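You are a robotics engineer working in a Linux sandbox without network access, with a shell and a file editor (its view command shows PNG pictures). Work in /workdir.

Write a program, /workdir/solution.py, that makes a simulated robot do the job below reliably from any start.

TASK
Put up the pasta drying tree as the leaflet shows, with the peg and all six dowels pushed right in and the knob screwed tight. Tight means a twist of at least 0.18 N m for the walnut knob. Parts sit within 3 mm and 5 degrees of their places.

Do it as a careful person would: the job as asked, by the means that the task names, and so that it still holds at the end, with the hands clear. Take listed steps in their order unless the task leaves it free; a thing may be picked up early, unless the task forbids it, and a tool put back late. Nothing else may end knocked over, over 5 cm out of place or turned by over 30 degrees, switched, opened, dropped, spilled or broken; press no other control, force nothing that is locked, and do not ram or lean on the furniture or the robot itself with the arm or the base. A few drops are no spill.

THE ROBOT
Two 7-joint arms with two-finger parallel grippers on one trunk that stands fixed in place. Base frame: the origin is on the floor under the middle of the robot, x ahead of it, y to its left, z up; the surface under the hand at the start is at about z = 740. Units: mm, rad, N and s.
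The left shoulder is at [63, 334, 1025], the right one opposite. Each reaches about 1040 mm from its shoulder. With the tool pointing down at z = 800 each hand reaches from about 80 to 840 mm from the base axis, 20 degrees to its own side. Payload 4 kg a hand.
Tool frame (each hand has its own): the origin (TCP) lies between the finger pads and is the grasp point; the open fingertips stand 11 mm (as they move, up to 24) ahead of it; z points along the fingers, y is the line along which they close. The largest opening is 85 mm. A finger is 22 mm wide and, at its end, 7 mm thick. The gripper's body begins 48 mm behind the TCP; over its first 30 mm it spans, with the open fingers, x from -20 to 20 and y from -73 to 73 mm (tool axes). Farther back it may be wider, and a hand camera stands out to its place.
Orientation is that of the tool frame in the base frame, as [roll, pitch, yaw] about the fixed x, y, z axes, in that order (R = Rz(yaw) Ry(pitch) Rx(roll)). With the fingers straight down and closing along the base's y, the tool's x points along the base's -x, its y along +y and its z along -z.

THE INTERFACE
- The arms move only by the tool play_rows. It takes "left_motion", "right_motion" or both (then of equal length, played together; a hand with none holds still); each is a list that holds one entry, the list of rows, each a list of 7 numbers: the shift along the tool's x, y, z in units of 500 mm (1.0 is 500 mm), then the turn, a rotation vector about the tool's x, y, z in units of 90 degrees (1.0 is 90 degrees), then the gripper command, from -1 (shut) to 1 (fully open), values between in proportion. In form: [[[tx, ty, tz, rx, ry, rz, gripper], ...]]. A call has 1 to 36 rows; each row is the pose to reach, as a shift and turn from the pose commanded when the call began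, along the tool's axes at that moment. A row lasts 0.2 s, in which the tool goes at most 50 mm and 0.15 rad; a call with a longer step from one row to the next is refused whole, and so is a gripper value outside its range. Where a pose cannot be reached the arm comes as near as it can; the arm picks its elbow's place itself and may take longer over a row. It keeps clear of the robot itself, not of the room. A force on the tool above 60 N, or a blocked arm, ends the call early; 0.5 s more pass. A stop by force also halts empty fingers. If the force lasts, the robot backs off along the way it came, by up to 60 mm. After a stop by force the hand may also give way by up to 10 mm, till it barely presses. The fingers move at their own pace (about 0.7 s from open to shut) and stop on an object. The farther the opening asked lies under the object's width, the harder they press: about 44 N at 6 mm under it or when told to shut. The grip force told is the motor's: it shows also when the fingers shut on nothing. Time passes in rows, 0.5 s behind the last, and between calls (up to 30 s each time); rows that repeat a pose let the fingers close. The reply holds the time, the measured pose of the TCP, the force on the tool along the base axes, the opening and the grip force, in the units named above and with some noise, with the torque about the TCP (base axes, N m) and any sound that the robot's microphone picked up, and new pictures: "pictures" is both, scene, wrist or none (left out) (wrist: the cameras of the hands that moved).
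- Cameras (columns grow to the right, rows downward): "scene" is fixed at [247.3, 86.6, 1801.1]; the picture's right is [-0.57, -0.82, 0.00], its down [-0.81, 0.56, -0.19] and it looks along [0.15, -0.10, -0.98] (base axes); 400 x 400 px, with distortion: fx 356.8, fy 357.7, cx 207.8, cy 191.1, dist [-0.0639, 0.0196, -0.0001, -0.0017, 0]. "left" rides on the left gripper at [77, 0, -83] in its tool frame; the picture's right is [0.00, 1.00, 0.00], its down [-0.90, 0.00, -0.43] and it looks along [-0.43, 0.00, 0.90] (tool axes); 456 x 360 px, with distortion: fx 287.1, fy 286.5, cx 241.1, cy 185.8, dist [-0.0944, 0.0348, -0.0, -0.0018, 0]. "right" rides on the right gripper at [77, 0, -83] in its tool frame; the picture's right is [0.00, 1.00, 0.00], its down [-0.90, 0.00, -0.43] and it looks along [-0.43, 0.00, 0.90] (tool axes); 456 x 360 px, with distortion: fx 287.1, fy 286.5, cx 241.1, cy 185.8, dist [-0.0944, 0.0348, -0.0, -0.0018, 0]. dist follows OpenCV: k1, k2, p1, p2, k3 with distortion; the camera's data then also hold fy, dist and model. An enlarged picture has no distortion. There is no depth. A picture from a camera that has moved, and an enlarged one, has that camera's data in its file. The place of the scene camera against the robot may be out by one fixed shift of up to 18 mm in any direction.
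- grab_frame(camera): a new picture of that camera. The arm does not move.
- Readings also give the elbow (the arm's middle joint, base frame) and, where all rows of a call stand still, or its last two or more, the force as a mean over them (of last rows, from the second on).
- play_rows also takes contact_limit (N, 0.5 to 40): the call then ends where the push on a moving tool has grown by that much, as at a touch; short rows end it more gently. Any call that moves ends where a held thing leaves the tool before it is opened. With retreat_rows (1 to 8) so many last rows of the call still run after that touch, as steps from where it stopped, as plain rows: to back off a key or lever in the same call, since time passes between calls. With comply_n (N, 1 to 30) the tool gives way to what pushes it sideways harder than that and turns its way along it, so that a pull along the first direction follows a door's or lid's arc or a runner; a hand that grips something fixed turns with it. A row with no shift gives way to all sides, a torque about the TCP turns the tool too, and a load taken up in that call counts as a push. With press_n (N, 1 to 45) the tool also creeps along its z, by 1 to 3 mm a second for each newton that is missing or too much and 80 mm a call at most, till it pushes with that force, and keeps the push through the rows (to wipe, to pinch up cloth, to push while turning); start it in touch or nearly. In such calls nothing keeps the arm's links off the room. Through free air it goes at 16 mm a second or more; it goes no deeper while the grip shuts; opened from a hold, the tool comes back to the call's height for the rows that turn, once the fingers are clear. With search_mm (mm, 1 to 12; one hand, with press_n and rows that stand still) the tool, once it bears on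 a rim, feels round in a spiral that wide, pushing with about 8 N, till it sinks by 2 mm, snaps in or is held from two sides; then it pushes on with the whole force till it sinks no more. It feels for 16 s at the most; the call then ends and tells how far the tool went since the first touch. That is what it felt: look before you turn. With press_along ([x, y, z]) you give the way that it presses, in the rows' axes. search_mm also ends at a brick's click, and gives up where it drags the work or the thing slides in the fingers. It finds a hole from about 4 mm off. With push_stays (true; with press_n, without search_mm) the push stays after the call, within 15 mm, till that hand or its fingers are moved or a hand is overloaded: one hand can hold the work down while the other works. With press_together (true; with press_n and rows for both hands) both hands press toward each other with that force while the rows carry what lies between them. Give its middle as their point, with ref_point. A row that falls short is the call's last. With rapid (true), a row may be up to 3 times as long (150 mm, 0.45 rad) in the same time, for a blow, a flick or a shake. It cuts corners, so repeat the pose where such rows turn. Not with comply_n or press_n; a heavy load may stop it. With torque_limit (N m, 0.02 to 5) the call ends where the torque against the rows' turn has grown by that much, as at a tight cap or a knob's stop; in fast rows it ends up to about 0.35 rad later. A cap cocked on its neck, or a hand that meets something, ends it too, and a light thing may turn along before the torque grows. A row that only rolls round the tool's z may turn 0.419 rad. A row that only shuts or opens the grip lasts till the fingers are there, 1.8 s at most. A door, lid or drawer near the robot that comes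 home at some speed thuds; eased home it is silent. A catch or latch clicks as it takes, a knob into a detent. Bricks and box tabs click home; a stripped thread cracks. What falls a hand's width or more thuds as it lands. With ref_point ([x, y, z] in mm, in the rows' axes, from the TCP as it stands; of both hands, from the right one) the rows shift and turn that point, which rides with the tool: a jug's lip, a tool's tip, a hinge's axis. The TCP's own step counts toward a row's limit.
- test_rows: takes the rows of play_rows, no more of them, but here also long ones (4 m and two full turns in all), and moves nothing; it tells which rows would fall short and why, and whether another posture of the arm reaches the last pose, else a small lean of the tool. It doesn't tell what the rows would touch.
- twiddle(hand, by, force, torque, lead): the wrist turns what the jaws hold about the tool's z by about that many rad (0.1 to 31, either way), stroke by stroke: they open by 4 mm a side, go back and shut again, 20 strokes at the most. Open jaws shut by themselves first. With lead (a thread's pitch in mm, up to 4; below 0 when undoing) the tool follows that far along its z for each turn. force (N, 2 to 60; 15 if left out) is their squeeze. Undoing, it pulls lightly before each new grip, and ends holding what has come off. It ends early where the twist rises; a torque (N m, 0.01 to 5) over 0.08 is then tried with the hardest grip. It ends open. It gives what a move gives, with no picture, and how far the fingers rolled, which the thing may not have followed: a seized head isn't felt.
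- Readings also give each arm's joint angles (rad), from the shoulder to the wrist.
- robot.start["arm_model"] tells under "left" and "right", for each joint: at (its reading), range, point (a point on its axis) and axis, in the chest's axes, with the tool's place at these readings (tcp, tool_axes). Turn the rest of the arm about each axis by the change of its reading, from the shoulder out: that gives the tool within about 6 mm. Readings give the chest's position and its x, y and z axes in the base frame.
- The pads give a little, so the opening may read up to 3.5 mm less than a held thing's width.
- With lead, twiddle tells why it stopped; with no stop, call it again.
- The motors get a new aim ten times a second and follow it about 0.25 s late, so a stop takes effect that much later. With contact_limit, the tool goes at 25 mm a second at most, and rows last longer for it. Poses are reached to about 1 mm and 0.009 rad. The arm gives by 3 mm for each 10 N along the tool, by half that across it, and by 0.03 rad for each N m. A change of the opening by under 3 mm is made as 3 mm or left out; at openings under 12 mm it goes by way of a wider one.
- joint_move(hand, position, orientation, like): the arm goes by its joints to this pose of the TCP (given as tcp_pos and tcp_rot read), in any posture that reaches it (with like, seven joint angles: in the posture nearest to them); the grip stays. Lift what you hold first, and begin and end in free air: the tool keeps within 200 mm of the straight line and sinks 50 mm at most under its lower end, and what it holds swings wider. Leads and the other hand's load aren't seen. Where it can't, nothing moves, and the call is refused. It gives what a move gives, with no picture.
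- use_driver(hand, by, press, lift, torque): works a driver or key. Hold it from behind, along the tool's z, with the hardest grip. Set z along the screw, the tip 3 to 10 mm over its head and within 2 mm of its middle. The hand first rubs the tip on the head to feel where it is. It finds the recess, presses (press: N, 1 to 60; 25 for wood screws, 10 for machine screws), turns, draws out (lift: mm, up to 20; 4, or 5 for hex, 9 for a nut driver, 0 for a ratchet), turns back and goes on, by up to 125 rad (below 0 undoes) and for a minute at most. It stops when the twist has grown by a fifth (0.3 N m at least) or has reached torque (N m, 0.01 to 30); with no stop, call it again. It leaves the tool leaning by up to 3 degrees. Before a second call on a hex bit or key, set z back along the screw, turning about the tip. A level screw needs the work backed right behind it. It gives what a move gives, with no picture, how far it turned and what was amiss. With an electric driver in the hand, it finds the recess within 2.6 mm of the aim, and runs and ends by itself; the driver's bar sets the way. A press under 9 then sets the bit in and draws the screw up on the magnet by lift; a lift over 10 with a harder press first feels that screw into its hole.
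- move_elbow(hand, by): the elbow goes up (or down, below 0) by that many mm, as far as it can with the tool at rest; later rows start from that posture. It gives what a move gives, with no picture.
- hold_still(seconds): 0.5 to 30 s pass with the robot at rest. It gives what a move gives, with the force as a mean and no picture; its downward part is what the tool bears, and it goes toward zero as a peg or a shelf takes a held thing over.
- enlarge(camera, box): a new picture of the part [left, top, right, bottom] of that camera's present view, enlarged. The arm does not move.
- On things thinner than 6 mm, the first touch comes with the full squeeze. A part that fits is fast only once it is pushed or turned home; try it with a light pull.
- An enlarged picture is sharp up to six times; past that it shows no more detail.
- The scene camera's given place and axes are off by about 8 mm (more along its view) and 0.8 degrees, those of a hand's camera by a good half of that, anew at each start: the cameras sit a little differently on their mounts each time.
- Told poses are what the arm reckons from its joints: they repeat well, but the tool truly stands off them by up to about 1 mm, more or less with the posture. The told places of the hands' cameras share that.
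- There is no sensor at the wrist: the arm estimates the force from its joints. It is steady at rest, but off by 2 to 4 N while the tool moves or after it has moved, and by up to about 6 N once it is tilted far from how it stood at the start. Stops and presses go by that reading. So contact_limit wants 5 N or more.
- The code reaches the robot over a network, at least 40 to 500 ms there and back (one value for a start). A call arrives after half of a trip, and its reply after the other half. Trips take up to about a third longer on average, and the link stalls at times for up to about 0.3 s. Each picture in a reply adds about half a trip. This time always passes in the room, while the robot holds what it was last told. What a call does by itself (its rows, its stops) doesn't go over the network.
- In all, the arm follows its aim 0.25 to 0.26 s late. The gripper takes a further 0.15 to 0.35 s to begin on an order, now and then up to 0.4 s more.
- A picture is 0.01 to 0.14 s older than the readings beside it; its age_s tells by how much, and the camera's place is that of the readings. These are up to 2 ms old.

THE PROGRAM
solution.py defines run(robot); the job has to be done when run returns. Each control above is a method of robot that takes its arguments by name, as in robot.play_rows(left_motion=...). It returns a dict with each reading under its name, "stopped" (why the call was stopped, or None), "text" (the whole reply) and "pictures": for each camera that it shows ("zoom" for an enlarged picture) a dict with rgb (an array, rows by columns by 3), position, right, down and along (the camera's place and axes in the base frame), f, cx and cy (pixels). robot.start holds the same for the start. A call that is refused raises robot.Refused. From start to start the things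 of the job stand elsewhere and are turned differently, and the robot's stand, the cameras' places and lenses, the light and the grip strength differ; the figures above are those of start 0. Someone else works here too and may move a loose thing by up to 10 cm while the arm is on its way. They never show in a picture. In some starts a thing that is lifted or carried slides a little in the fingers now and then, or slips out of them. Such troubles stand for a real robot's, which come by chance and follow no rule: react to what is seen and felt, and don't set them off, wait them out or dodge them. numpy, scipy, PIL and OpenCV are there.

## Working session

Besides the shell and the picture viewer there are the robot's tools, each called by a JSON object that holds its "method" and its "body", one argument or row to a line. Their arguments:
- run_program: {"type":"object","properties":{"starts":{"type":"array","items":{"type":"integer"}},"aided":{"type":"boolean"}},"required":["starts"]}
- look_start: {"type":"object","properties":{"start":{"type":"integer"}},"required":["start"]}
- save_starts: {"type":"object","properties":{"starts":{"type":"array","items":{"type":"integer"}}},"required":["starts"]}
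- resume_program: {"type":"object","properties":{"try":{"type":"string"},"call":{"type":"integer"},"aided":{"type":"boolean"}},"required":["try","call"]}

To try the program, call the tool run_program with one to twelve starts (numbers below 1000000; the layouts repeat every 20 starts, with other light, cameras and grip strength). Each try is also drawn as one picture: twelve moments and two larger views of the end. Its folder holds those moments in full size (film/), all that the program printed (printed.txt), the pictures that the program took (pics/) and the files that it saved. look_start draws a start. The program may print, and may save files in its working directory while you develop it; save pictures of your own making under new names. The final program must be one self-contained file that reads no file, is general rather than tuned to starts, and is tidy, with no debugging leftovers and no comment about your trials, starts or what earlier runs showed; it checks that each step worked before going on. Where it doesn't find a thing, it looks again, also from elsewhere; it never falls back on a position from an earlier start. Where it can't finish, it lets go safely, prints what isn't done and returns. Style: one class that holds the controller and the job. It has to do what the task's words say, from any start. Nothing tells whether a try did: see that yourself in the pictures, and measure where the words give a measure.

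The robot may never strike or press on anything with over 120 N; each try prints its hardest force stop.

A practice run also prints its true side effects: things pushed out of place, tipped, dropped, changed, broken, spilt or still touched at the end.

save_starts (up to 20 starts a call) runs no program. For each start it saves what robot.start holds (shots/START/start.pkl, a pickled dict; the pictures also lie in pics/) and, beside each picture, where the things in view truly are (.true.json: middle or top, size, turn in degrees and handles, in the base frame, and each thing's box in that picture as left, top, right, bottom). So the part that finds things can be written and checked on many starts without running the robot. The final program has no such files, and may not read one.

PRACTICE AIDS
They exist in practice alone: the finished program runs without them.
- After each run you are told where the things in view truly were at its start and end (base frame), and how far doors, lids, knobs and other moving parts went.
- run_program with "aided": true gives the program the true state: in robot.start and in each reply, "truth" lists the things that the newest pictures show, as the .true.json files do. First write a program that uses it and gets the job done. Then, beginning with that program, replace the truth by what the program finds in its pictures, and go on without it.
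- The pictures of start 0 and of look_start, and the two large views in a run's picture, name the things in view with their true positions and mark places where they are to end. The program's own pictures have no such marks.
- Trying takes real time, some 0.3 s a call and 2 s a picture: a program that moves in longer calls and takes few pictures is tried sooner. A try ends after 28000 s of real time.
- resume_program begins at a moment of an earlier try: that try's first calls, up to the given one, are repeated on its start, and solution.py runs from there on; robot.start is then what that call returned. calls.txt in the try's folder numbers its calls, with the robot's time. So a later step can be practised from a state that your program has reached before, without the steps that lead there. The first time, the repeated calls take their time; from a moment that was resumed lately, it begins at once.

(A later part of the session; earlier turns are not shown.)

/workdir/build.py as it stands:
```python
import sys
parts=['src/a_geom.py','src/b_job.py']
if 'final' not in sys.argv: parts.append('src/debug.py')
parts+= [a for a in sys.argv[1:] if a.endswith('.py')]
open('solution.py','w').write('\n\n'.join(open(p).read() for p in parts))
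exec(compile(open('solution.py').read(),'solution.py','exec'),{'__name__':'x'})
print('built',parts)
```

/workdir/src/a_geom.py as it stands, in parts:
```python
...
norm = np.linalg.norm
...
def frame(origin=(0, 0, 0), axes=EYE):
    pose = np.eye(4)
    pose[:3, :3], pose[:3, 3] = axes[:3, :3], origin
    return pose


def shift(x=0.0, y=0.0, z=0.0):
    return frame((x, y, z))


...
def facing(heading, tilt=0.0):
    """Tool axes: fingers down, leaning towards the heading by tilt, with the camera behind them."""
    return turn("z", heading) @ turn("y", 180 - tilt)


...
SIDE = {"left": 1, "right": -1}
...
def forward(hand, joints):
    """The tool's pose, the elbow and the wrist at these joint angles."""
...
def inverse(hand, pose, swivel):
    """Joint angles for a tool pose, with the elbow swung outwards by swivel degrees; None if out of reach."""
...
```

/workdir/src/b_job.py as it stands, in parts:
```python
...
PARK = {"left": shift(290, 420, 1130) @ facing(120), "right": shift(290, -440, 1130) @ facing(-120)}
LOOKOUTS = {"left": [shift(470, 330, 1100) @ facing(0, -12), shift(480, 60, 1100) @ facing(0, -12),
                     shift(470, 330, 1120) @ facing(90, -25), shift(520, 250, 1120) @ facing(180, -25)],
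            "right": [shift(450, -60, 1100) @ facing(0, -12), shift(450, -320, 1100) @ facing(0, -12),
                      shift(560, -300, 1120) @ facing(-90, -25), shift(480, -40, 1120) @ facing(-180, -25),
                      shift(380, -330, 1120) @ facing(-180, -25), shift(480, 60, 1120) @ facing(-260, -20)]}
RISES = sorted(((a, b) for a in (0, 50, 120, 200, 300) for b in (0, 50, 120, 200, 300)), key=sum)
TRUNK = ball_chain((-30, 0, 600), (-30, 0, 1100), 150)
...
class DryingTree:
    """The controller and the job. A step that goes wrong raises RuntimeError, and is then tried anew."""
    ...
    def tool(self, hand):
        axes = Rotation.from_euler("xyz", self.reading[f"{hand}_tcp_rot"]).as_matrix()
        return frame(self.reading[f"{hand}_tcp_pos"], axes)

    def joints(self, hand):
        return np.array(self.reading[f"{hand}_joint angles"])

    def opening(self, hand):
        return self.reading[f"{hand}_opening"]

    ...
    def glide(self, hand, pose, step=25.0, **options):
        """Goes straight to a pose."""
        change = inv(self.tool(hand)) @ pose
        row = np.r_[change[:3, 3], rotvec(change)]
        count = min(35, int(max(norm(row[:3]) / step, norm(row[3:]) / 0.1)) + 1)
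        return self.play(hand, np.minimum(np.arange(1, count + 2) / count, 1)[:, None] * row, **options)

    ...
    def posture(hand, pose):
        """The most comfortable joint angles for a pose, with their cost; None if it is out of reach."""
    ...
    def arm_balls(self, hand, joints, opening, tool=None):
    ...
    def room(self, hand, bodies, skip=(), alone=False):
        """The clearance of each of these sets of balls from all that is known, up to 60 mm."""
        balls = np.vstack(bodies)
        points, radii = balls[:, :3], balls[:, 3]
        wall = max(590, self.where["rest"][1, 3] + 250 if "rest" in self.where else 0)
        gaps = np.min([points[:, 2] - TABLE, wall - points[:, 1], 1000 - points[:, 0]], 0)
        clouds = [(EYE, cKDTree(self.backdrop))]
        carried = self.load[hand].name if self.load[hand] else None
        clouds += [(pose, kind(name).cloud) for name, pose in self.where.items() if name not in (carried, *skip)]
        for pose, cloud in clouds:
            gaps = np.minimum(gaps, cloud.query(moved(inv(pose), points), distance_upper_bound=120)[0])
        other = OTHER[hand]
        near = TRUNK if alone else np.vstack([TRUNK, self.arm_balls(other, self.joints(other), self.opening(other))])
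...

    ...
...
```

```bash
        gaps = np.minimum(gaps, (cdist(points, near[:, :3]) - near[:, 3]).min(1)) - radii
        return np.minimum(np.minimum.reduceat(gaps, np.cumsum([0] + [len(b) for b in bodies[:-1]])), 60)

    def burden(self, hand, poses, opening, skip=()):
        """How awkward these poses are for an arm; infinite if one is out of reach or touches something."""
        postures = [self.posture(hand, pose) for pose in poses]
        if None in postures:
            return np.inf
        room = self.room(hand, [self.arm_balls(hand, p.joints, opening) for p in postures], skip, alone=True)
        return np.inf if room.min() < 0.5 else np.mean([p.cost for p in postures]) + 3 / room.min()

    def slack(self, hand, postures):
        """By how much a path through these joint angles keeps its distance; the ends may be closer."""
        path = [postures[0]]
        for a, b in zip(postures[:-1], postures[1:]):
            leg = np.linspace(a, b, int(abs(b - a).max() / 0.07) + 6)
            track = np.array([forward(hand, joints)[0][:3, 3] for joints in leg])
            if norm(track - np.linspace(track[0], track[-1], len(leg)), axis=1).max() > 180 \
                    or track[:, 2].min() < track[[0, -1], 2].min() - 40:
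                return -np.inf
            path += list(leg[1:])
        bodies = [self.arm_balls(hand, joints, self.opening(hand)) for joints in path]
        room = self.room(hand, bodies)
        track = np.array([body[0, :3] for body in bodies])
        from_ends = [room[k] - 3 + 0.12 * norm(track - track[k], axis=1) for k in (0, -1)]
        return (room - np.min([*from_ends, 0 * room + 22], 0)).min()

    def travel(self, hand, pose):
        """Goes to a pose by the joints, over whatever is in the way."""
        start, best = self.tool(hand), (-np.inf, None)
        if gap(start, pose) < (1, 1):
            return
        routes = [[shift(z=a) @ start] * (a > 0) + [shift(z=b) @ pose] * (b > 0) + [pose] for a, b in RISES]
        routes += [route[:-2] + [between(*route[-3:-1], 0.5)] + route[-2:] for route in routes if len(route) == 3]
        routes += [route[:1] + [PARK[hand]] + route[1:] for route in routes if len(route) == 3]
        for route in routes:
            postures = [self.posture(hand, stop) for stop in route]
            if None not in postures:
                slack = self.slack(hand, [self.joints(hand)] + [p.joints for p in postures])
                best = max(best, (slack, list(zip(route, postures))), key=lambda option: option[0])
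                if slack >= 0:
                    break
        if best[0] < -8:
            raise RuntimeError(f"the {hand} hand finds no free way")
        for stop, posture in best[1]:
            angles = Rotation.from_matrix(stop[:3, :3]).as_euler("xyz")
            stopped = self.order("joint_move", hand=hand, position=stop[:3, 3].tolist(),
                                 orientation=angles.tolist(), like=posture.joints.tolist())
            if stopped:
                raise RuntimeError(f"the {hand} hand was stopped on its way: {stopped}")

    def park(self, hand):
        self.travel(hand, PARK[hand])

    # ------------------------------------------------------------ seeing

    def look(self, hand, points=None):
        """A picture of a hand's camera, enlarged on these points."""
        self.order("hold_still", seconds=0.5)
        tool, size = self.tool(hand), np.array([WIDTH, HEIGHT])
        view = Record(hand=hand, tool=tool, camera=tool @ self.mount[hand], f=self.lens[hand][0],
                      centre=self.lens[hand][1], fingers=placed(fingers(self.opening(hand)), tool))
        box = np.r_[0, 0, size]
        if points is not None:
            uv = np.clip(pixels(view, points), 0, size)
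            span = np.clip(((np.ptp(uv, axis=0) + 24) / size).max(), 0.2, 1) * size
            corner = np.clip((uv.min(0) + uv.max(0) - span) / 2, 0, size - span)
            box = np.r_[corner, corner + span]
        picture = self.robot.enlarge(camera=hand, box=box.round().astype(int).tolist())["pictures"]["zoom"]
        rgb = np.zeros((HEIGHT, WIDTH, 3), np.float32)
        rgb[:picture["rgb"].shape[0], :picture["rgb"].shape[1]] = picture["rgb"][:HEIGHT, :WIDTH]
        view.f, view.centre = picture["f"], np.array([picture["cx"], picture["cy"]])
        view.smooth, view.tones = cv2.GaussianBlur(rgb, (0, 0), 0.7), tones(rgb)
        view.blind = grown(silhouette(view, view.fingers), 11)
        if hand not in self.table_tone:
            ground = on_level(view, np.dstack(np.meshgrid(range(WIDTH), range(HEIGHT))), TABLE)
            self.table_tone[hand] = np.median(view.tones[~view.blind & (abs(ground[..., 0] - 500) < 140)], 0)
        view.tones -= self.table_tone[hand]
        return view

    def body(self, name):
        return placed(kind(name).shape, self.where[name])

    def surroundings(self, name, view):
        """What may hide a part in a view."""
        other = OTHER[view.hand]
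        near = [n for n, pose in self.where.items()
                if n not in (name, "rest") and (n in self.tree or any(x and x.name == n for x in self.load.values()))]
        return [self.body(n) for n in near] + [placed(fingers(self.opening(other)), self.tool(other))]

    def refit(self, name, view, spread, pivot, starts=None):
        """Measures a part anew, near where it is thought to be; tells whether it was there."""
        found = max((fit(kind(name).shape, [view], start, spread, pivot, self.surroundings(name, view))
                     for start in starts or [self.where[name]]), key=lambda result: result.support)
        if found.score > GOOD_FIT:
            self.where[name] = found.pose
        return found.score > GOOD_FIT

    def middle(self, name):
        return moved(self.where[name], kind(name).middle)

    def sightings(self, view, name):
        """The patches of a picture that look like a loose part, each with its likely poses."""
        part, found = kind(name), []
        ground = material(view, "table") | material(view, "marble") | view.blind
        ground |= material(view, "wood") & name.startswith("dowel")
        for strictness in (0, 1, -1):
            for blob in blobs(view, material(view, part.colour, strictness), TABLE + 16):
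                if (blob.whole and part.length[0] < blob.length < part.length[1]
                        and part.width[0] < blob.width < part.width[1]
                        and ground[grown(blob.patch, 15) & ~grown(blob.patch, 9)].mean() > 0.6
                        and cdist([blob.middle], self.backdrop).min() > 25
                        and all(norm(blob.middle - other.middle) > 12 for other in found)):
                    blob.guesses = guesses(view, blob, part)
                    if blob.guesses[0].overlap > 0.5:
                        found.append(blob)
        return found

    def note_backdrop(self, view):
        """Takes pale things at the back, such as the leaflet, for walls that lean away from their near edges."""
        for blob in blobs(view, material(view, "marble"), TABLE):
            if blob.length > 200 or not blob.whole and blob.edge[:, 0].max() > 820:
                edge = blob.edge[(blob.edge[:, 0] > 600) & (blob.edge[:, 0] < 1000)]
                strips = edge[:, 1] // 12
                near = [edge[strips == strip][edge[strips == strip, 0].argmin()] for strip in set(strips)]
                wall = [(x + 0.45 * h, y, TABLE + h) for x, y in near for h in range(0, 290, 12)]
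                self.backdrop = np.vstack([self.backdrop, *wall])

    def note_parts(self, view, names):
        """Notes roughly where these loose parts lie; tells which of them were seen."""
        seen = set()
        for group in {name.split()[0] for name in names}:
            wanted = [name for name in names if name.startswith(group)]
            others = [self.middle(n) for n in self.where if n.startswith(group) and n not in wanted]
            found = [b for b in self.sightings(view, group) if all(norm((b.middle - m)[:2]) > 15 for m in others)]
            found.sort(key=lambda blob: -blob.guesses[0].overlap)
            for name, blob in zip(wanted, found):
                self.where[name] = blob.guesses[0].pose
                seen.add(name)
        return seen

    def survey(self):
        for hand, lookout in (("left", 0), ("right", 0), ("right", 1)):
            self.travel(hand, LOOKOUTS[hand][lookout])
            view = self.look(hand)
            self.surveys.append(view)
            self.note_backdrop(view)
            names = ["rest", *DOWELS] if hand == "left" else ["post", "peg", "head", "knob"]
            self.note_parts(view, [name for name in ["foot", *names] if name not in self.where])
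            if hand == "left":
                self.park(hand)

    def search(self, hand, name):
        """Looks from one place after another for a part."""
        last = self.where.pop(name, LOOKOUTS[hand][0])[:2, 3]
        for lookout in sorted(LOOKOUTS[hand], key=lambda pose: norm(pose[:2, 3] - last)):
            self.travel(hand, lookout)
            if self.note_parts(self.look(hand), [name]):
                return
        raise RuntimeError(f"the {name} is not to be seen")

    def viewpoint(self, hand, target, heading, tilt, distance):
        """The tool's pose that puts a point in the middle of the picture."""
        camera = facing(heading, tilt) @ self.mount[hand]
        return frame(target - distance * camera[:3, 2] - camera[:3, 3], facing(heading, tilt))

    def measure(self, hand, name):
        """Measures a loose part that is in view, roughly where it is thought to be."""
        part, middle = kind(name), self.middle(name)
        view = self.look(hand, np.vstack([extent(self.body(name)) + d for d in ([12, 12, 0], [-12, -12, 0])]))
        starts = [self.where[name]]
        for blob in self.sightings(view, name):
            if norm((blob.middle - middle)[:2]) < 18:
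                starts += [guess.pose for guess in blob.guesses[:3]]
        if name == "post":
            starts = [start @ roll for start in starts for roll in SIXTHS[:3]]
        if name == "head":
            starts += [starts[0] @ turn("z", angle) for angle in (15, 30, 45)]
        return self.refit(name, view, ON_TABLE, frame(middle), starts) and self.coloured(name, view)

    def coloured(self, name, view):
        """Whether the picture has the part's colour where the part is thought to be."""
        drawn = (silhouette(view, self.body(name)) > 0) & ~view.blind
        return drawn.any() and material(view, kind(name).colour, -1)[drawn].mean() > 0.4

    def measure_foot(self, view, spread):
        """Measures the bare foot in a view, with any heading; tells whether it was there."""
        pose = self.where["foot"]
        pose = fit(FOOT[:1], [view], pose, [spread, spread, spread, 0.008, 0.008, 0.001], pose).pose
        starts = [pose @ turn("z", angle) for angle in (0, 15, -15, 30)]
        found = max((fit(FOOT[:4], [view], start, [1.5, 1.5, 2, 0.01, 0.01, 0.12], start @ shift(z=26))
                     for start in starts), key=lambda result: result.support)
        self.where["foot"] = found.pose
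        return found.score > 0.6

    def calibrate(self, hand):
        """Looks at the foot from several sides. That gives the camera's true place on the hand, and the
        foot's pose with the way of its cross hole."""
        if "foot" not in self.where:
            self.search(hand, "foot")
        sights = []
        for heading, tilts in ((10, (15, 0)), (-70, (15, 0)), (-160, (-40, -25)), (-240, (5, -15, -30))):
            poses = [self.viewpoint(hand, self.middle("foot"), -heading * SIDE[hand], t, 240) for t in tilts]
            poses = [pose for pose in poses if self.burden(hand, [shift(z=-15) @ pose], 85) < np.inf]
            if poses:
                self.travel(hand, poses[0])
                view = self.look(hand, extent(self.body("foot")))
                if not self.measure_foot(view, 9):
                    del self.where["foot"]
                    raise RuntimeError("the foot is not where it was seen")
                sights.append((view, self.where["foot"]))

        def misfit(x):
            socket = shift(x[6], x[7], TABLE + 40) @ turn("z", x[8])
            errors = [inv(socket) @ view.camera @ twist(x[:6]) @ inv(view.camera) @ pose @ shift(z=40)
                      for view, pose in sights]
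            return np.concatenate([x[:3] / 25, x[3:6] * 40] + [np.r_[e[:3, 3], 100 * rotvec(e)] for e in errors])

        last = sights[-1][1]
        sights = [(view, pose @ min(SIXTHS, key=lambda s: gap(pose @ s, last)[1])) for view, pose in sights]
        solved = least_squares(misfit, np.r_[np.zeros(6), last[:2, 3], bearing(last[:3, 0])])
        if len(sights) < 3 or abs(solved.fun[6:]).max() > 1.3:
            raise RuntimeError("the views of the foot disagree")
        hole = max(SIXTHS[:3], key=lambda s: sum(
            fit(FOOT, [view], pose @ s, [0.2, 0.2, 0.2, 0.002, 0.002, 0.005], pose).support for view, pose in sights))
        self.mount[hand] = self.mount[hand] @ twist(solved.x[:6])
        self.where["foot"] = shift(*solved.x[6:8], TABLE) @ turn("z", solved.x[8]) @ hole

    # ------------------------------------------------------------ handling

    def pick(self, hand, name, ends):
        """Takes a loose part with a grip that also suits one of its end poses."""
        part = kind(name)
        for _ in range(5):
            if name not in self.where:
                self.search(hand, name)
            hold = self.choose_grip(hand, name, ends)
            self.set_fingers(hand, hold.width + (12 if hold.width < 12 else 22))
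            self.travel(hand, shift(z=60) @ self.where[name] @ hold.pose)
            if not self.measure(hand, name):
                self.search(hand, name)
                continue
            hold = self.choose_grip(hand, name, ends, near=self.tool(hand))
            goal = self.where[name] @ hold.pose
            if gap(self.tool(hand), goal)[1] > 25:
                continue
            self.glide(hand, shift(z=45) @ goal)
            self.glide(hand, goal, step=5, contact_limit=8)
            if gap(self.tool(hand), goal)[0] < 4:
                view = self.look(hand, extent(self.body(name)))
                if self.refit(name, view, [1, 1, 0.7, 0.004, 0.004, 0.015], frame(self.middle(name))) \
                        and self.coloured(name, view):
                    before = self.where[name]
                    if gap(self.tool(hand), before @ hold.pose)[0] > 0.8:
                        self.glide(hand, before @ hold.pose)
                    self.set_fingers(hand, 0)
                    if -4.5 < self.opening(hand) - hold.width < 2:
                        self.load[hand] = Record(name=name, pose=inv(self.tool(hand)) @ before, width=hold.width)
                        self.glide(hand, shift(z=30) @ self.tool(hand))
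                        return
                    self.set_fingers(hand, hold.width + 14)
            self.glide(hand, shift(z=60) @ self.tool(hand))
        raise RuntimeError(f"the {name} could not be taken")

    def choose_grip(self, hand, name, ends, near=None):
        options = []
        for twin in [EYE, FLIP] if name in DOWELS else [EYE]:
            pose = self.where[name] @ twin
            for hold in kind(name).grips:
                tool = pose @ hold.pose
                if abs(tool[2, 1]) < 0.15 and tool[2, 2] < -0.5:
                    opening = hold.width + (12 if hold.width < 12 else 22)
                    cost = self.burden(hand, [tool, shift(z=60) @ tool], opening, [name])
                    cost += min(self.burden(hand, [end @ hold.pose], hold.width, [name, *self.tree]) for end in ends)
                    cost += 0 if near is None else gap(tool, near)[1] / 30
                    options.append((cost, pose, hold))
        cost, pose, hold = min(options, key=lambda option: option[0], default=(np.inf, None, None))
        if cost == np.inf:
            raise RuntimeError(f"there is no way to grip the {name}")
        self.where[name] = pose
        return hold

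    def regard(self, hand, view):
        """Measures how the held part sits in the fingers."""
        load = self.load[hand]
        pivot = view.tool @ shift(z=fingertip(load.width) - 10)
        if not (self.refit(load.name, view, IN_FINGERS, pivot)
                or self.refit(load.name, view, 4 * np.array(IN_FINGERS), pivot)):
            raise RuntimeError(f"the {load.name} is not to be seen in the fingers")
        load.pose = inv(view.tool) @ self.where[load.name]

    def let_go(self, hand):
        """Opens the fingers and draws them back."""
        width, self.load[hand] = self.opening(hand), None
        self.set_fingers(hand, width + 16)
        self.glide(hand, self.tool(hand) @ shift(z=-45))

    def put_down(self, hand, pose):
        goal = pose @ inv(self.load[hand].pose)
        if gap(self.tool(hand), shift(z=25) @ goal)[0] > 8 or self.posture(hand, goal) is None:
            self.travel(hand, shift(z=25) @ goal)
        self.glide(hand, shift(z=12) @ goal)
        self.glide(hand, shift(z=-0.5) @ goal, step=3)
        self.let_go(hand)

    def mouths(self, name):
        """The frames of the holes that a part may go into, on its host; z is the way in."""
        if name == "post":
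            return "foot", [half @ shift(z=66) @ FLIP for half in HALVES]
        if name == "peg":
            return "foot", [half @ shift(-15.5, 0, 47) @ ACROSS for half in HALVES]
        if name == "head":
            return "post", [sixth @ shift(z=215.5) @ FLIP for sixth in SIXTHS]
        if name == "knob":
            return "head", [sixth @ shift(z=38) @ FLIP for sixth in SIXTHS]
        faces = [sixth @ shift(-29, 0, 13) @ ACROSS for sixth in SIXTHS]
        return "head", [min(faces, key=lambda f: abs(wrapped(bearing(-(self.where["head"] @ f)[:3, 2]) - DOWEL_SIDE)))]

    def seats(self, name, depth=None):
        host, mouths = self.mouths(name)
        way = shift(z=kind(name).depth if depth is None else depth) @ inv(kind(name).lead)
        return [self.where[host] @ mouth @ way for mouth in mouths]

    def line_up(self, hand, name, standoff):
        """Holds the part in line with its hole, by what one picture shows of both. Gives the hole's frame."""
        part, load, (host, mouths) = kind(name), self.load[hand], self.mouths(name)

        def goal(mouth, distance):
            return self.where[host] @ mouth @ shift(z=-distance) @ inv(load.pose @ part.lead)

        mouth = min(mouths, key=lambda m: self.burden(hand, [goal(m, standoff), goal(m, -part.depth)], load.width,
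                                                      self.tree))
        self.travel(hand, goal(mouth, standoff + 20))
        for _ in range(4):
            self.glide(hand, goal(mouth, standoff))
            hole = self.where[host] @ mouth
            span = [(x, y, z) for x in (-24, 24) for y in (-24, 24) for z in (-standoff - 40, 30)]
            view = self.look(hand, moved(hole, span))
            self.regard(hand, view)
            if not self.refit(host, view, [1.5, 1.5, 1, 0.006, 0.006, 0.03], frame(hole[:3, 3])):
                raise RuntimeError(f"the {host} is not where it was")
            distance, angle = gap(self.where[name] @ part.lead, self.where[host] @ mouth @ shift(z=-standoff))
            if distance < 1.5 and angle < 1.5:
                self.glide(hand, goal(mouth, standoff))
                return self.where[host] @ mouth
        raise RuntimeError(f"the {name} does not come in line")

    def depth(self, name, hole):
        return (inv(hole) @ self.where[name] @ kind(name).lead)[2, 3]

    def advance(self, hand, hole, distance, **options):
        return self.glide(hand, frame(distance * hole[:3, 2]) @ self.tool(hand), **options)

    def press(self, hand, hole, force, rows=10, **options):
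        way = self.tool(hand)[:3, :3].T @ hole[:3, 2]
        return self.play(hand, np.zeros((rows, 6)), press_n=force, press_along=way.tolist(), **options)

    def push_in(self, hand, name, hole):
        part = kind(name)
        self.advance(hand, hole, part.depth + 3 - self.depth(name, hole), step=4, contact_limit=10)
        for force in (15, 25, 35, 45):
            self.press(hand, hole, force)
            print("   depth", round(self.depth(name, hole), 2))

    def joined(self, hand, name):
        self.let_go(hand)
        self.tree.append(name)

    # ------------------------------------------------------------ the steps

    def set_foot(self):
        """Sets the foot where both hands can work on it, with its cross hole towards the right hand."""
        here = self.where["foot"]
        spots = TREE_SPOT + np.mgrid[-60:180:15, -120:121:15].reshape(2, -1).T
        spots = np.vstack([here[:2, 3], spots])
        others = np.vstack([moved(pose, kind(n).skin) for n, pose in self.where.items() if n != "foot"])
        clear = cdist(spots, others[:, :2]).min(1) - 80
        behind = cdist(np.c_[spots, 0 * clear + TABLE + 229], self.backdrop).min(1)
        cost = (np.clip(norm(spots - TREE_SPOT, axis=1) - 50, 0, None) + 0.2 * norm(spots - here[:2, 3], axis=1)
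                + 3 * np.clip(45 - clear, 0, None) + 3 * np.clip(210 - behind, 0, None) + 1e3 * (clear < 15))
        cost[0] -= 15
        ends = [shift(*spots[cost.argmin()], TABLE) @ turn("z", PEG_HEADING) @ half for half in HALVES]
        if any(gap(here, end)[0] < 20 and gap(here, end)[1] < 15 for end in ends):
            return
        self.pick("right", "foot", ends)
        tool = inv(self.load["right"].pose)
        self.put_down("right", min(ends, key=lambda end: self.burden("right", [end @ tool], 31)
                                   + gap(end, self.where["foot"])[1] / 200))

    def fit_post(self):
        self.pick("right", "post", self.seats("post"))
        self.push_in("right", "post", self.line_up("right", "post", 10))
        self.joined("right", "post")

    def steady(self, hand, poses, width):
        """Holds the tree with one of these tool poses."""
        pose = min(poses, key=lambda p: self.burden(hand, [p, p @ shift(z=-50)], width + 18, self.tree))
        self.set_fingers(hand, width + 24)
        self.travel(hand, pose @ shift(z=-60))
        self.glide(hand, pose, step=5, contact_limit=8)
        self.set_fingers(hand, 0)

    def fit_peg(self):
        side = bearing(self.where["foot"][:3, 0])
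        side += 180 * (abs(wrapped(side - PEG_HEADING)) > 90)
        self.steady("left", [grip(shift(*self.where["foot"][:2, 3], TABLE + 105), side + a, -70, 22, 13).pose
                             for a in (-30, 30)], 22)
        self.pick("right", "peg", self.seats("peg"))
        self.push_in("right", "peg", self.line_up("right", "peg", 8))
        self.joined("right", "peg")
        self.let_go("left")
        self.park("left")

    def fit_head(self):
        self.pick("right", "head", self.seats("head"))
        self.push_in("right", "head", self.line_up("right", "head", 60))
        self.joined("right", "head")

    def work(self):
        self.survey()
        self.calibrate("right")
        self.set_foot()
        self.park("right")
        self.calibrate("left")
        self.park("left")
        self.fit_post()
        self.fit_peg()
        self.fit_head()


def run(robot):
    DryingTree(robot).work()
E
cat > src/debug.py <<'E'
# ---- development only
import pickle, traceback, time as _time
np.set_printoptions(precision=2, suppress=True, linewidth=200)
_D = Record(calls=0, depth=0, looks=0, views=[])
def _short(x):
    if isinstance(x, np.ndarray) and x.shape == (4, 4): return str(x[:3, 3].round(1))
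    if isinstance(x, (list, np.ndarray, Record)): return '..'
    return str(x)
def _wrap(name):
    f = getattr(DryingTree, name)
    def g(self, *a, **k):
        print('  ' * _D.depth + '> %s(%s) #%d' % (name, ', '.join(map(_short, a)), _D.calls)); _D.depth += 1
        try: return f(self, *a, **k)
        except RuntimeError as e:
            print('  ' * _D.depth + '!! ' + str(e)); raise
        finally: _D.depth -= 1
    setattr(DryingTree, name, g)
for _n in 'survey calibrate set_foot pick put_down search line_up push_in steady let_go travel recover relay'.split() + [n for n in dir(DryingTree) if n.startswith(('fit_', 'turn_', 'check_', 'screw'))]:
    if hasattr(DryingTree, _n): _wrap(_n)
_order = DryingTree.order
def _o(self, control, **a):
    h = a.get('hand') or ('left' if 'left_motion' in a else 'right' if 'right_motion' in a else None)
    _D.calls += 1
    try: return _order(self, control, **a)
    finally:
        r = self.reading
        if h and (control != 'joint_move' or r['stopped'] or abs(self.joints(h) - a['like']).max() > 0.2):
            opt = {k: v for k, v in a.items() if not k.endswith('motion') and k not in ('press_along', 'position', 'orientation', 'hand')}
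            extra = [x for x in r['text'].split('\n') if x and not x.startswith(('left', 'right', 'chest', 't:'))]
            print('  ' * _D.depth + '#%d %s %s %s F%s T%s op %.1f/%.0f' % (_D.calls, h[0], control[:4], r[h + '_tcp_pos'], r[h + '_wrist_force'], r[h + '_wrist_torque'], r[h + '_opening'], r[h + '_gripper_force']), opt or '', *extra)
DryingTree.order = _o
_look = DryingTree.look
def _l(self, hand, points=None):
    v = _look(self, hand, points); _D.calls += 1; v.n = _D.calls; v.canvas = cv2.resize(v.smooth[..., ::-1].clip(0, 255).astype(np.uint8), None, fx=2, fy=2, interpolation=cv2.INTER_CUBIC)
    return v
DryingTree.look = _l
def _draw(self, name, v, ok, others=()):
    for u in seen_edges(v, self.body(name), others)[1]:
        cv2.circle(v.canvas, tuple(((u * 2 + .5) * 16).astype(int)), 18, (0, 255, 0) if ok else (0, 0, 255), -1, cv2.LINE_AA, 4)
    cv2.imwrite('o%03d.jpg' % v.n, v.canvas)
_fit = fit
def fit(*a, **k):
    r = _fit(*a, **k); _D.scores.append((r.support, r.score)); return r
_D.scores = []
_refit = DryingTree.refit
def _r(self, name, view, *a, **k):
    _D.scores = []; old = self.where[name]; ok = _refit(self, name, view, *a, **k); new = self.where[name]
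    ref = kind(name).lead if name not in self.tree else frame(kind(name).middle)
    d = (new @ ref)[:3, 3] - (old @ ref)[:3, 3]
    print('  ' * _D.depth + 'fit #%d %s %s score %.2f at %s moved %s rot %s' % (view.n, name, ok, max(_D.scores)[1], self.middle(name).round(1), d.round(1), np.degrees(rotvec(new @ inv(old))).round(1)))
    _draw(self, name, view, ok, self.surroundings(name, view)); return ok
DryingTree.refit = _r
_mf = DryingTree.measure_foot
def _m(self, view, *a):
    _D.scores = []; ok = _mf(self, view, *a); print('  ' * _D.depth + 'foot #%d' % view.n, ok, round(max(_D.scores[1:])[1], 2), self.where['foot'][:3, 3], round(bearing(self.where['foot'][:3, 0]), 1)); _draw(self, 'foot', view, ok); return ok
DryingTree.measure_foot = _m
_np = DryingTree.note_parts
def _p(self, view, names):
    s = _np(self, view, names); print('  ' * _D.depth + 'seen #%d' % view.n, {n: self.middle(n).round().tolist() for n in sorted(s)}); return s
DryingTree.note_parts = _p
_cal = DryingTree.calibrate
def _c(self, hand):
    old = self.mount[hand]; _cal(self, hand); e = inv(old) @ self.mount[hand]
    print('  mount', e[:3, 3], np.degrees(rotvec(e)), 'foot', self.where['foot'][:3, 3], round(bearing(self.where['foot'][:3, 0]), 1))
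DryingTree.calibrate = _c
def _save(self, tag):
    pickle.dump(({k: v for k, v in self.__dict__.items() if k not in ('robot', 'surveys')}, _D.calls), open('state_%03d_%s.pkl' % (_D.calls, tag), 'wb'))
def _stepwrap(name):
    f = getattr(DryingTree, name)
    def g(self, *a, **k):
        _save(self, name); return f(self, *a, **k)
    setattr(DryingTree, name, g)
for _n in dir(DryingTree):
    if _n.startswith(('fit_', 'set_foot')): _stepwrap(_n)
def run(robot):
    import sys, io, contextlib
    job = DryingTree(robot)
    with open('log.txt', 'w') as f, contextlib.redirect_stdout(f):
        try: job.work()
        except Exception: traceback.print_exc(file=f)
        _save(job, 'end')
    L = open('log.txt').read().split('\n')
    print('calls', _D.calls, 't', job.reading['t'], 'tree', job.tree); print('\n'.join(list(dict.fromkeys(x.strip() for x in L if '!!' in x or 'Error' in x))[:8]))
E
sed -i 's/^from scipy.spatial import cKDTree/from scipy.spatial import cKDTree\nfrom scipy.spatial.distance import cdist/' src/a_geom.py
python3 build.py && cat > t4.py <<'E'
import pickle,time
exec(open('src/a_geom.py').read()); exec(open('src/b_job.py').read())
np.set_printoptions(precision=2,suppress=True,linewidth=200)
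for s in (0,5):
    st=pickle.load(open(f'shots/{s}/start.pkl','rb'))
    j=DryingTree(Record(start=st))
    for h in SIDE:
        print(h,gap(forward(h,j.joints(h))[0],j.tool(h)),[None if (p:=j.posture(h,x)) is None else round(p.cost,2) for x in [PARK[h]]+LOOKOUTS[h]])
        t=time.time(); print(j.slack(h,[j.joints(h),j.posture(h,LOOKOUTS[h][0]).joints]),time.time()-t)
print({k:(len(p.skin),p.cloud.n) for k,p in PARTS.items()})
E
python3 t4.py
```

```text
built ['src/a_geom.py', 'src/b_job.py', 'src/debug.py']
left (np.float64(14.419417226521999), np.float64(0.0746915105795482)) [np.float64(0.04), np.float64(0.91), np.float64(0.86), np.float64(0.0), np.float64(0.0)]
-inf 0.005253314971923828
right (np.float64(9.112585534886168), np.float64(0.07728089562815334)) [np.float64(0.03), np.float64(0.57), np.float64(0.7), np.float64(0.02), np.float64(0.0), np.float64(0.03), None]
38.0 0.003501415252685547
left (np.float64(7.266996679636592), np.float64(0.08047360884863562)) [np.float64(0.04), np.float64(0.91), np.float64(0.86), np.float64(0.0), np.float64(0.0)]
38.0 0.003831148147583008
right (np.float64(12.806832000654143), np.float64(0.0120979701483392)) [np.float64(0.03), np.float64(0.57), np.float64(0.7), np.float64(0.02), np.float64(0.0), np.float64(0.03), None]
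38.0 0.004098176956176758
{'foot': (278, 3167), 'post': (68, 826), 'peg': (18, 228), 'head': (56, 710), 'knob': (26, 279), 'dowel': (48, 218), 'rest': (200, 8272)}
```

```bash
cd /workdir && python3 - <<'E'
s=open('src/b_job.py').read()
s=s.replace('''        path = [postures[0]]
        for a, b in zip(postures[:-1], postures[1:]):
            leg = np.linspace(a, b, int(abs(b - a).max() / 0.07) + 6)
            track = np.array([forward(hand, joints)[0][:3, 3] for joints in leg])
            if norm(track - np.linspace(track[0], track[-1], len(leg)), axis=1).max() > 180 \\
                    or track[:, 2].min() < track[[0, -1], 2].min() - 40:
                return -np.inf
            path += list(leg[1:])
        bodies = [self.arm_balls(hand, joints, self.opening(hand)) for joints in path]
''','''        bodies, error = [], self.tool(hand)[:3, 3] - forward(hand, postures[0])[0][:3, 3]
        for a, b in zip(postures[:-1], postures[1:]):
            leg = np.linspace(a, b, int(abs(b - a).max() / 0.07) + 6)
            tools = [frame(e) @ forward(hand, joints)[0] for joints, e in zip(leg, np.linspace(error, 0, len(leg)))]
            track, error = np.array(tools)[:, :3, 3], 0 * error
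            if norm(track - np.linspace(track[0], track[-1], len(leg)), axis=1).max() > 180 \\
                    or track[:, 2].min() < track[[0, -1], 2].min() - 40:
                return -np.inf
            bodies += [self.arm_balls(hand, joints, self.opening(hand), tool) for joints, tool in zip(leg, tools)]
''')
s=s.replace('''        near = TRUNK if alone else np.vstack([TRUNK, self.arm_balls(other, self.joints(other), self.opening(other))])
''','''        near = self.arm_balls(other, self.joints(other), self.opening(other), self.tool(other))
        near = TRUNK if alone else np.vstack([TRUNK, near])
''')
s=s.replace("shift(480, 60, 1120) @ facing(-260, -20)","shift(420, 60, 1100) @ facing(-90, -15)")
open('src/b_job.py','w').write(s)
E
cat >> t4.py <<'E'
st=pickle.load(open(f'shots/0/start.pkl','rb')); j=DryingTree(Record(start=st))
print(j.joints('left'),j.posture('left',LOOKOUTS['left'][0]).joints, inverse('left',j.tool('left'),25))
print(j.joints('right'),j.posture('right',LOOKOUTS['right'][0]).joints)
for s in range(20):
    st=pickle.load(open(f'shots/{s}/start.pkl','rb')); print(s,st['left_joint angles'],st['right_joint angles'])
E
python3 t4.py | tail -24
```

```text
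38.0 0.004064798355102539
{'foot': (278, 3167), 'post': (68, 826), 'peg': (18, 228), 'head': (56, 710), 'knob': (26, 279), 'dowel': (48, 218), 'rest': (200, 8272)}
[ 0.63  0.53  1.12  1.46 -0.48  1.45 -2.65] [-0.56  0.54 -1.05  1.22  0.38  1.82  2.74] [-0.57  0.48 -0.86  1.43  0.36  1.39  2.85]
[ 0.    0.58 -0.69  1.28  0.36  1.41  2.47] [ 0.35  0.56 -0.41  0.97  0.08  1.8   2.44]
0 [0.63, 0.534, 1.124, 1.457, -0.482, 1.447, -2.648] [0.0, 0.576, -0.693, 1.281, 0.36, 1.407, 2.473]
1 [0.518, 0.469, 1.271, 1.475, -0.449, 1.522, -2.4] [0.126, 0.571, -0.532, 1.237, 0.283, 1.405, 2.508]
2 [-0.148, 0.41, -0.559, 1.503, 0.222, 1.293, 2.709] [-0.148, 0.312, -0.78, 1.485, 0.22, 1.435, 2.506]
3 [0.016, 0.187, -0.41, 1.571, 0.075, 1.4, 2.71] [0.38, 0.393, -0.278, 1.351, 0.106, 1.412, 2.487]
4 [0.476, 0.463, 1.114, 1.368, -0.412, 1.557, -2.545] [0.733, 0.328, -0.061, 1.431, 0.021, 1.382, 2.347]
5 [-0.106, 0.321, -0.415, 1.433, 0.129, 1.414, 2.833] [-0.426, 0.522, -1.079, 1.412, 0.457, 1.475, 2.505]
6 [-0.08, 0.496, -0.663, 1.332, 0.298, 1.414, 2.569] [-0.49, 0.545, -1.189, 1.393, 0.504, 1.531, 2.478]
7 [2.115, -0.698, 1.323, 1.607, 0.681, 1.698, 2.382] [0.134, 0.607, -0.583, 1.208, 0.323, 1.414, 2.459]
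8 [2.318, -0.815, 1.398, 1.648, 0.801, 1.642, 2.22] [0.131, 0.337, -0.522, 1.368, 0.166, 1.48, 2.499]
9 [-0.59, 0.641, -1.089, 1.44, 0.567, 1.4, 2.628] [0.613, 0.297, -0.168, 1.529, 0.051, 1.319, 2.356]
10 [0.508, 0.504, 0.826, 1.506, -0.379, 1.297, -2.786] [-0.23, 0.553, -0.876, 1.433, 0.426, 1.351, 2.478]
11 [-0.555, 0.559, -1.251, 1.438, 0.529, 1.517, 2.466] [-0.143, 0.312, -0.78, 1.463, 0.218, 1.456, 2.505]
12 [-0.127, 0.483, -0.661, 1.435, 0.3, 1.325, 2.59] [-0.325, 0.562, -0.979, 1.473, 0.469, 1.356, 2.461]
13 [0.513, 0.403, 1.035, 1.625, -0.356, 1.318, -2.566] [0.675, 0.298, -0.108, 1.436, 0.031, 1.408, 2.358]
14 [-0.88, 0.696, -1.684, 1.562, 0.693, 1.649, 2.367] [0.136, 0.607, -0.581, 1.204, 0.323, 1.419, 2.459]
15 [-0.134, 0.422, -0.576, 1.47, 0.23, 1.318, 2.684] [-0.527, 0.377, -1.257, 1.506, 0.358, 1.517, 2.414]
16 [-0.579, 0.48, -1.438, 1.539, 0.48, 1.538, 2.276] [0.349, 0.408, -0.337, 1.358, 0.134, 1.398, 2.457]
17 [-0.527, 0.374, -0.946, 1.463, 0.302, 1.457, 2.719] [0.157, 0.623, -0.539, 1.262, 0.312, 1.337, 2.457]
18 [-0.187, 0.504, 0.56, 1.375, -0.267, 1.337, -2.391] [0.688, 0.332, -0.105, 1.539, 0.038, 1.271, 2.344]
19 [-0.463, 0.6, -1.216, 1.424, 0.56, 1.497, 2.409] [0.049, 0.585, -0.599, 1.356, 0.332, 1.3, 2.484]
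```

```bash
cd /workdir && python3 - <<'E'
s=open('src/b_job.py').read()
s=s.replace('''                    or track[:, 2].min() < track[[0, -1], 2].min() - 40:
                return -np.inf
''','''                    or track[:, 2].min() < track[[0, -1], 2].min() - 40:
                return -7 if len(postures) == 2 and track[[0, -1], 2].min() > 1090 and not self.load[hand] else -np.inf
''')
s=s.replace('''LOOKOUTS = {"left": [shift(470, 330, 1100) @ facing(0, -12), shift(480, 60, 1100) @ facing(0, -12),
                     shift(470, 330, 1120) @ facing(90, -25), shift(520, 250, 1120) @ facing(180, -25)],''','''LOOKOUTS = {"left": [shift(490, 330, 1110) @ facing(90, -25), shift(480, 60, 1110) @ facing(90, -25),
                     shift(470, 330, 1100) @ facing(0, -12), shift(420, 250, 1120) @ facing(180, -25)],''')
s=s.replace('''    def survey(self):
''','''    def survey(self):
        for hand in SIDE:
            self.glide(hand, shift(z=1120 - self.tool(hand)[2, 3]) @ self.tool(hand))
''')
open('src/b_job.py','w').write(s)
E
python3 build.py
```

```text
built ['src/a_geom.py', 'src/b_job.py', 'src/debug.py']
```

{"method": "run_program", "body": {
  "starts": [7]
}}

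```text
start 7: the program ran to its end; ended at 261 s after 100 calls; force stops 0; side effects: gk tree post is still touched; picture: runs/008_start7/film.png
truly, at the start (base frame, mm): marble foot middle [507.0, 45.0, 773.0], turned 124.0 degrees; beech post middle [582.0, -229.0, 751.0], turned -18.0 degrees; walnut peg middle [331.0, -193.0, 748.0], turned 178.0 degrees; walnut head middle [393.0, -126.0, 753.0], turned 175.0 degrees; beech dowel middle [601.0, 411.0, 761.0], turned -36.0 degrees; beech dowel middle [581.0, 384.0, 761.0], turned -36.0 degrees; beech dowel middle [561.0, 356.0, 761.0], turned -36.0 degrees; beech dowel middle [541.0, 329.0, 761.0], turned -36.0 degrees; beech dowel middle [521.0, 301.0, 761.0], turned -36.0 degrees; beech dowel middle [501.0, 274.0, 761.0], turned -36.0 degrees; walnut knob middle [404.0, -261.0, 754.0], turned -126.0 degrees; dowel rest middle [551.0, 342.0, 750.0], turned -126.0 degrees; leaflet middle [827.0, 79.0, 873.0], turned -94.0 degrees
truly, at the end (base frame, mm): marble foot middle [506.0, 45.0, 773.0], turned 25.0 degrees; beech post middle [508.0, 45.0, 880.0], turned -155.0 degrees; walnut peg middle [331.0, -193.0, 748.0], turned 178.0 degrees; walnut head middle [393.0, -126.0, 753.0], turned 175.0 degrees; beech dowel middle [601.0, 411.0, 761.0], turned -36.0 degrees; beech dowel middle [581.0, 384.0, 761.0], turned -36.0 degrees; beech dowel middle [561.0, 356.0, 761.0], turned -36.0 degrees; beech dowel middle [541.0, 329.0, 761.0], turned -36.0 degrees; beech dowel middle [521.0, 301.0, 761.0], turned -36.0 degrees; beech dowel middle [501.0, 274.0, 761.0], turned -36.0 degrees; walnut knob middle [404.0, -261.0, 754.0], turned -126.0 degrees; dowel rest middle [551.0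, 342.0, 750.0], turned -126.0 degrees; leaflet middle [827.0, 79.0, 873.0], turned -94.0 degrees
calls 100 t 261.0 tree ['foot', 'post']
!! there is no way to grip the peg
raise RuntimeError(f"there is no way to grip the {name}")
RuntimeError: there is no way to grip the peg
```

```bash
cd /workdir; cat runs/008_start7/log.txt | cut -c1-220; ls runs/008_start7
```

```text
> survey() #0
  #1 l play [428.9, 333.9, 1120.6] F[0.7, 0.0, -1.8] T[-0.16, 0.13, -0.09] op 85.2/0 
  #2 r play [533.6, -103.1, 1119.6] F[1.5, 0.0, 1.2] T[-0.06, 0.04, -0.03] op 85.2/0 
  > travel(left, [ 490.  330. 1110.]) #2
  seen #6 {'dowel 1': [545.0, 328.0, 745.0], 'dowel 2': [524.0, 300.0, 745.0], 'dowel 3': [566.0, 357.0, 745.0], 'dowel 4': [504.0, 271.0, 761.0], 'dowel 5': [588.0, 384.0, 745.0]}
  > travel(left, [ 290.  420. 1130.]) #6
  > travel(right, [ 450.  -60. 1100.]) #7
  seen #10 {'foot': [504.0, 42.0, 766.0], 'head': [391.0, -128.0, 753.0], 'knob': [401.0, -263.0, 754.0], 'peg': [328.0, -196.0, 748.0]}
  > travel(right, [ 450. -320. 1100.]) #10
  seen #13 {}
> calibrate(right) #13
  > travel(right, [445.2  31.8 887.5]) #13
  foot #16 True 0.85 [508.59  43.37 738.4 ] 93.8
  > travel(right, [488.6  99.  885.9]) #16
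  foot #19 True 0.84 [505.12  43.81 738.26] 93.6
  > travel(right, [443.6  21.1 882.4]) #19
  foot #22 True 0.94 [507.82  47.9  738.27] 93.6
  > travel(right, [526.1  15.5 894.2]) #22
  foot #25 True 0.9 [509.16  47.71 738.33] 93.7
  mount [ 2.51  0.04 -1.89] [-0.08 -0.01 -0.1 ] foot [507.35  45.55 740.  ] -146.3
> set_foot() #25
  > pick(right, foot, ..) #25
    #26 r play [526.2, 15.6, 894.4] F[0.9, -0.3, -0.3] T[0.14, -0.09, 0.17] op 53.2/0 
    > travel(right, [507.3  45.5 868.2]) #26
    fit #29 foot True score 0.92 at [507.   45.6 766.3] moved [-0.4  0.1  0.3] rot [ 0.1  0.  -0.1]
    #30 r play [507.2, 45.1, 853.2] F[2.1, 0.0, 1.7] T[-0.06, 0.23, 0.11] op 53.2/0 
    #31 r play [506.7, 45.8, 808.6] F[1.3, 0.1, 3.1] T[0.0, -0.03, 0.15] op 53.2/0 {'contact_limit': 8}
    fit #33 foot True score 0.91 at [507.2  45.2 766.4] moved [ 0.3 -0.5  0. ] rot [-0. -0.  0.]
    #34 r play [507.0, 45.4, 808.5] F[1.9, 0.1, 1.2] T[-0.07, 0.15, 0.07] op 53.2/0 
    #35 r play [507.1, 45.5, 808.5] F[2.4, 0.8, 1.6] T[-0.31, 0.4, 0.08] op 30.8/39 
    #36 r play [507.2, 45.4, 838.0] F[1.2, -0.6, -15.1] T[0.09, -0.1, -0.06] op 30.8/39 
  > put_down(right, [507.3  45.5 740. ]) #36
    #37 r play [508.5, 45.9, 820.3] F[1.0, 0.0, -14.4] T[-0.21, -0.05, 0.2] op 30.8/39 
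    #38 r play [507.4, 45.4, 808.8] F[1.9, -0.7, -10.6] T[0.14, 0.18, 0.15] op 30.8/39 
    > let_go(right) #38
      #39 r play [507.1, 44.8, 807.4] F[2.1, -0.7, 1.9] T[0.05, 0.21, 0.07] op 46.8/0 
      #40 r play [506.9, 45.0, 852.7] F[0.6, 0.2, 0.8] T[0.03, -0.02, 0.18] op 46.8/0 
> travel(right, [ 290. -440. 1130.]) #40
> calibrate(left) #41
  > travel(left, [446.7  55.8 888.8]) #41
  foot #44 True 0.84 [509.    42.46 739.09] 114.7
  > travel(left, [488.2 -15.3 887.2]) #44
  foot #47 True 0.82 [508.76  46.71 738.93] 114.5
  > travel(left, [448.   69.1 885.1]) #47
  foot #50 True 0.92 [506.49  46.68 737.45] 114.2
  > travel(left, [525.7  80.7 894.3]) #50
  foot #53 True 0.87 [503.26  42.76 738.53] 114.3
  mount [ 2.84 -0.71 -2.56] [ 0.19 -0.23 -0.31] foot [506.31  44.57 740.  ] 114.6
> travel(left, [ 290.  420. 1130.]) #53
> fit_post() #55
  > pick(right, post, ..) #55
    > search(right, post) #55
      > travel(right, [ 450.  -60. 1100.]) #55
      seen #58 {}
      > travel(right, [ 480.  -40. 1120.]) #58
      seen #61 {'post': [588.0, -230.0, 751.0]}
    #62 r play [479.6, -40.2, 1120.1] F[0.9, 1.0, 1.0] T[-0.13, -0.05, -0.05] op 46.8/0 
    > travel(right, [ 589.2 -226.7  826.7]) #62
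    fit #65 post True score 0.94 at [ 583.4 -228.8  751.3] moved [-6.2  1.4  0.4] rot [ 0.  -0.   0.7]
    #66 r play [584.9, -225.7, 811.5] F[1.7, 0.0, 3.9] T[-0.21, -0.02, 0.48] op 46.8/0 
    #67 r play [584.9, -225.8, 767.1] F[2.1, -0.6, 2.2] T[-0.25, 0.07, 0.57] op 46.8/0 {'contact_limit': 8}
    fit #69 post True score 0.95 at [ 583.2 -229.1  751.4] moved [-0.2 -0.3  0.1] rot [-0. -0. -0.]
    #70 r play [584.7, -225.9, 767.1] F[2.0, -0.8, 2.5] T[-0.2, 0.09, 0.59] op 25.2/39 
    #71 r play [584.1, -226.0, 797.2] F[1.3, 0.6, 0.4] T[0.09, -0.02, 0.3] op 25.2/39 
  > line_up(right, post, 10) #71
    > travel(right, [512.4  30.2 946.5]) #71
    #74 r play [511.6, 30.0, 926.4] F[1.1, -0.1, 1.7] T[-0.07, -0.15, 0.25] op 25.2/39 
    fit #76 post True score 0.83 at [505.5  44.2 930.5] moved [-0.2 -0.4  0.3] rot [-0.1 -0.1  0.2]
    fit #76 foot True score 0.93 at [507.7  45.6 767. ] moved [1.3 1.  1. ] rot [ 0.1 -0.2  0.3]
    #77 r play [513.5, 31.3, 926.7] F[1.0, -1.3, 1.2] T[0.08, -0.11, 0.24] op 25.2/39 
    fit #79 post True score 0.82 at [507.   45.3 930.7] moved [0. 0. 0.] rot [ 0.1 -0.   0. ]
    fit #79 foot True score 0.92 at [508.   45.7 766.7] moved [ 0.4  0.1 -0.3] rot [ 0.  -0.  -0.2]
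    #80 r play [514.2, 30.5, 926.9] F[0.4, -0.6, 1.6] T[-0.09, -0.25, 0.36] op 25.2/39 
  > push_in(right, post, [507.9  45.6 806.7]) #80
    #81 r play [514.0, 31.1, 876.9] F[1.7, -1.3, 8.6] T[-0.24, 0.23, 0.51] op 25.2/39 {'contact_limit': 10}
    #82 r play [514.1, 31.1, 876.8] F[0.5, -2.5, 13.6] T[-0.19, 0.3, 0.54] op 25.2/39 {'press_n': 15}
   depth 39.88
    #83 r play [514.1, 31.1, 875.7] F[-2.0, -4.5, 23.9] T[-0.02, 0.39, 0.56] op 25.2/39 {'press_n': 25}
   depth 40.82
    #84 r play [513.5, 32.5, 859.6] F[-2.3, -4.1, 26.5] T[0.29, 0.34, 0.63] op 25.6/39 {'press_n': 35}
   depth 56.85
    #85 r play [513.7, 32.5, 831.3] F[-6.3, -5.2, 44.5] T[0.06, 0.69, 0.81] op 25.2/39 {'press_n': 45}
   depth 85.05
  > let_go(right) #85
    #86 r play [514.3, 33.1, 830.4] F[1.5, -1.6, 2.8] T[0.11, -0.07, 0.52] op 41.2/0 
    #87 r play [527.9, 0.2, 838.2] F[1.0, 0.1, 1.2] T[-0.09, -0.11, 0.34] op 41.2/0 
> fit_peg() #87
  > steady(left, .., 22) #87
    #88 l play [289.9, 419.8, 1130.0] F[2.3, -1.1, -0.1] T[-0.02, 0.39, -0.15] op 46.4/0 
    > travel(left, [514.3 113.  869.6]) #88
      #89 l join [289.8, 419.8, 1249.9] F[0.1, -0.6, -1.6] T[-0.05, -0.06, 0.03] op 46.4/0 {'like': [-2.5600049750250835, 0.16664498127110502, -2.437132811997455, 1.3057570774007803, 0.11576557918733424, 1.95684404822524
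    #92 l play [508.2, 57.5, 849.3] F[0.7, 0.7, 1.1] T[0.17, 0.27, 0.26] op 46.4/0 {'contact_limit': 8}
    #93 l play [508.4, 57.6, 849.7] F[-0.9, 0.9, 1.3] T[-0.06, 0.26, 0.13] op 22.0/39 
  > pick(right, peg, ..) #93
    #94 r play [527.5, 0.5, 838.2] F[1.3, -0.1, 1.8] T[-0.14, -0.1, 0.35] op 38.0/0 
    > travel(right, [ 329.4 -163.5  828.7]) #94
    fit #100 peg True score 0.87 at [ 331.6 -192.6  747.8] moved [ 3.1  3.4 -0.3] rot [ 0.1  0.  -0.1]
    !! there is no way to grip the peg
  !! there is no way to grip the peg
Traceback (most recent call last):
  File "solution.py", line 1120, in run
    try: job.work()
         ~~~~~~~~^^
  File "solution.py", line 1034, in work
    self.fit_peg()
    ~~~~~~~~~~~~^^
  File "solution.py", line 1112, in g
    _save(self, name); return f(self, *a, **k)
                              ~^^^^^^^^^^^^^^^
  File "solution.py", line 1054, in g
    try: return f(self, *a, **k)
                ~^^^^^^^^^^^^^^^
  File "solution.py", line 1015, in fit_peg
    self.pick("right", "peg", self.seats("peg"))
    ~~~~~~~~~^^^^^^^^^^^^^^^^^^^^^^^^^^^^^^^^^^^
  File "solution.py", line 1054, in g
    try: return f(self, *a, **k)
                ~^^^^^^^^^^^^^^^
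  File "solution.py", line 850, in pick
    hold = self.choose_grip(hand, name, ends, near=self.tool(hand))
  File "solution.py", line 886, in choose_grip
    raise RuntimeError(f"there is no way to grip the {name}")
RuntimeError: there is no way to grip the peg
calls.txt
film
film.png
log.txt
o016.jpg
o019.jpg
o022.jpg
o025.jpg
o029.jpg
o033.jpg
o044.jpg
o047.jpg
o050.jpg
o053.jpg
o065.jpg
o069.jpg
o076.jpg
o079.jpg
o100.jpg
pics
printed.txt
solution.py
state_025_set_foot.pkl
state_055_fit_post.pkl
state_087_fit_peg.pkl
state_100_end.pkl
```

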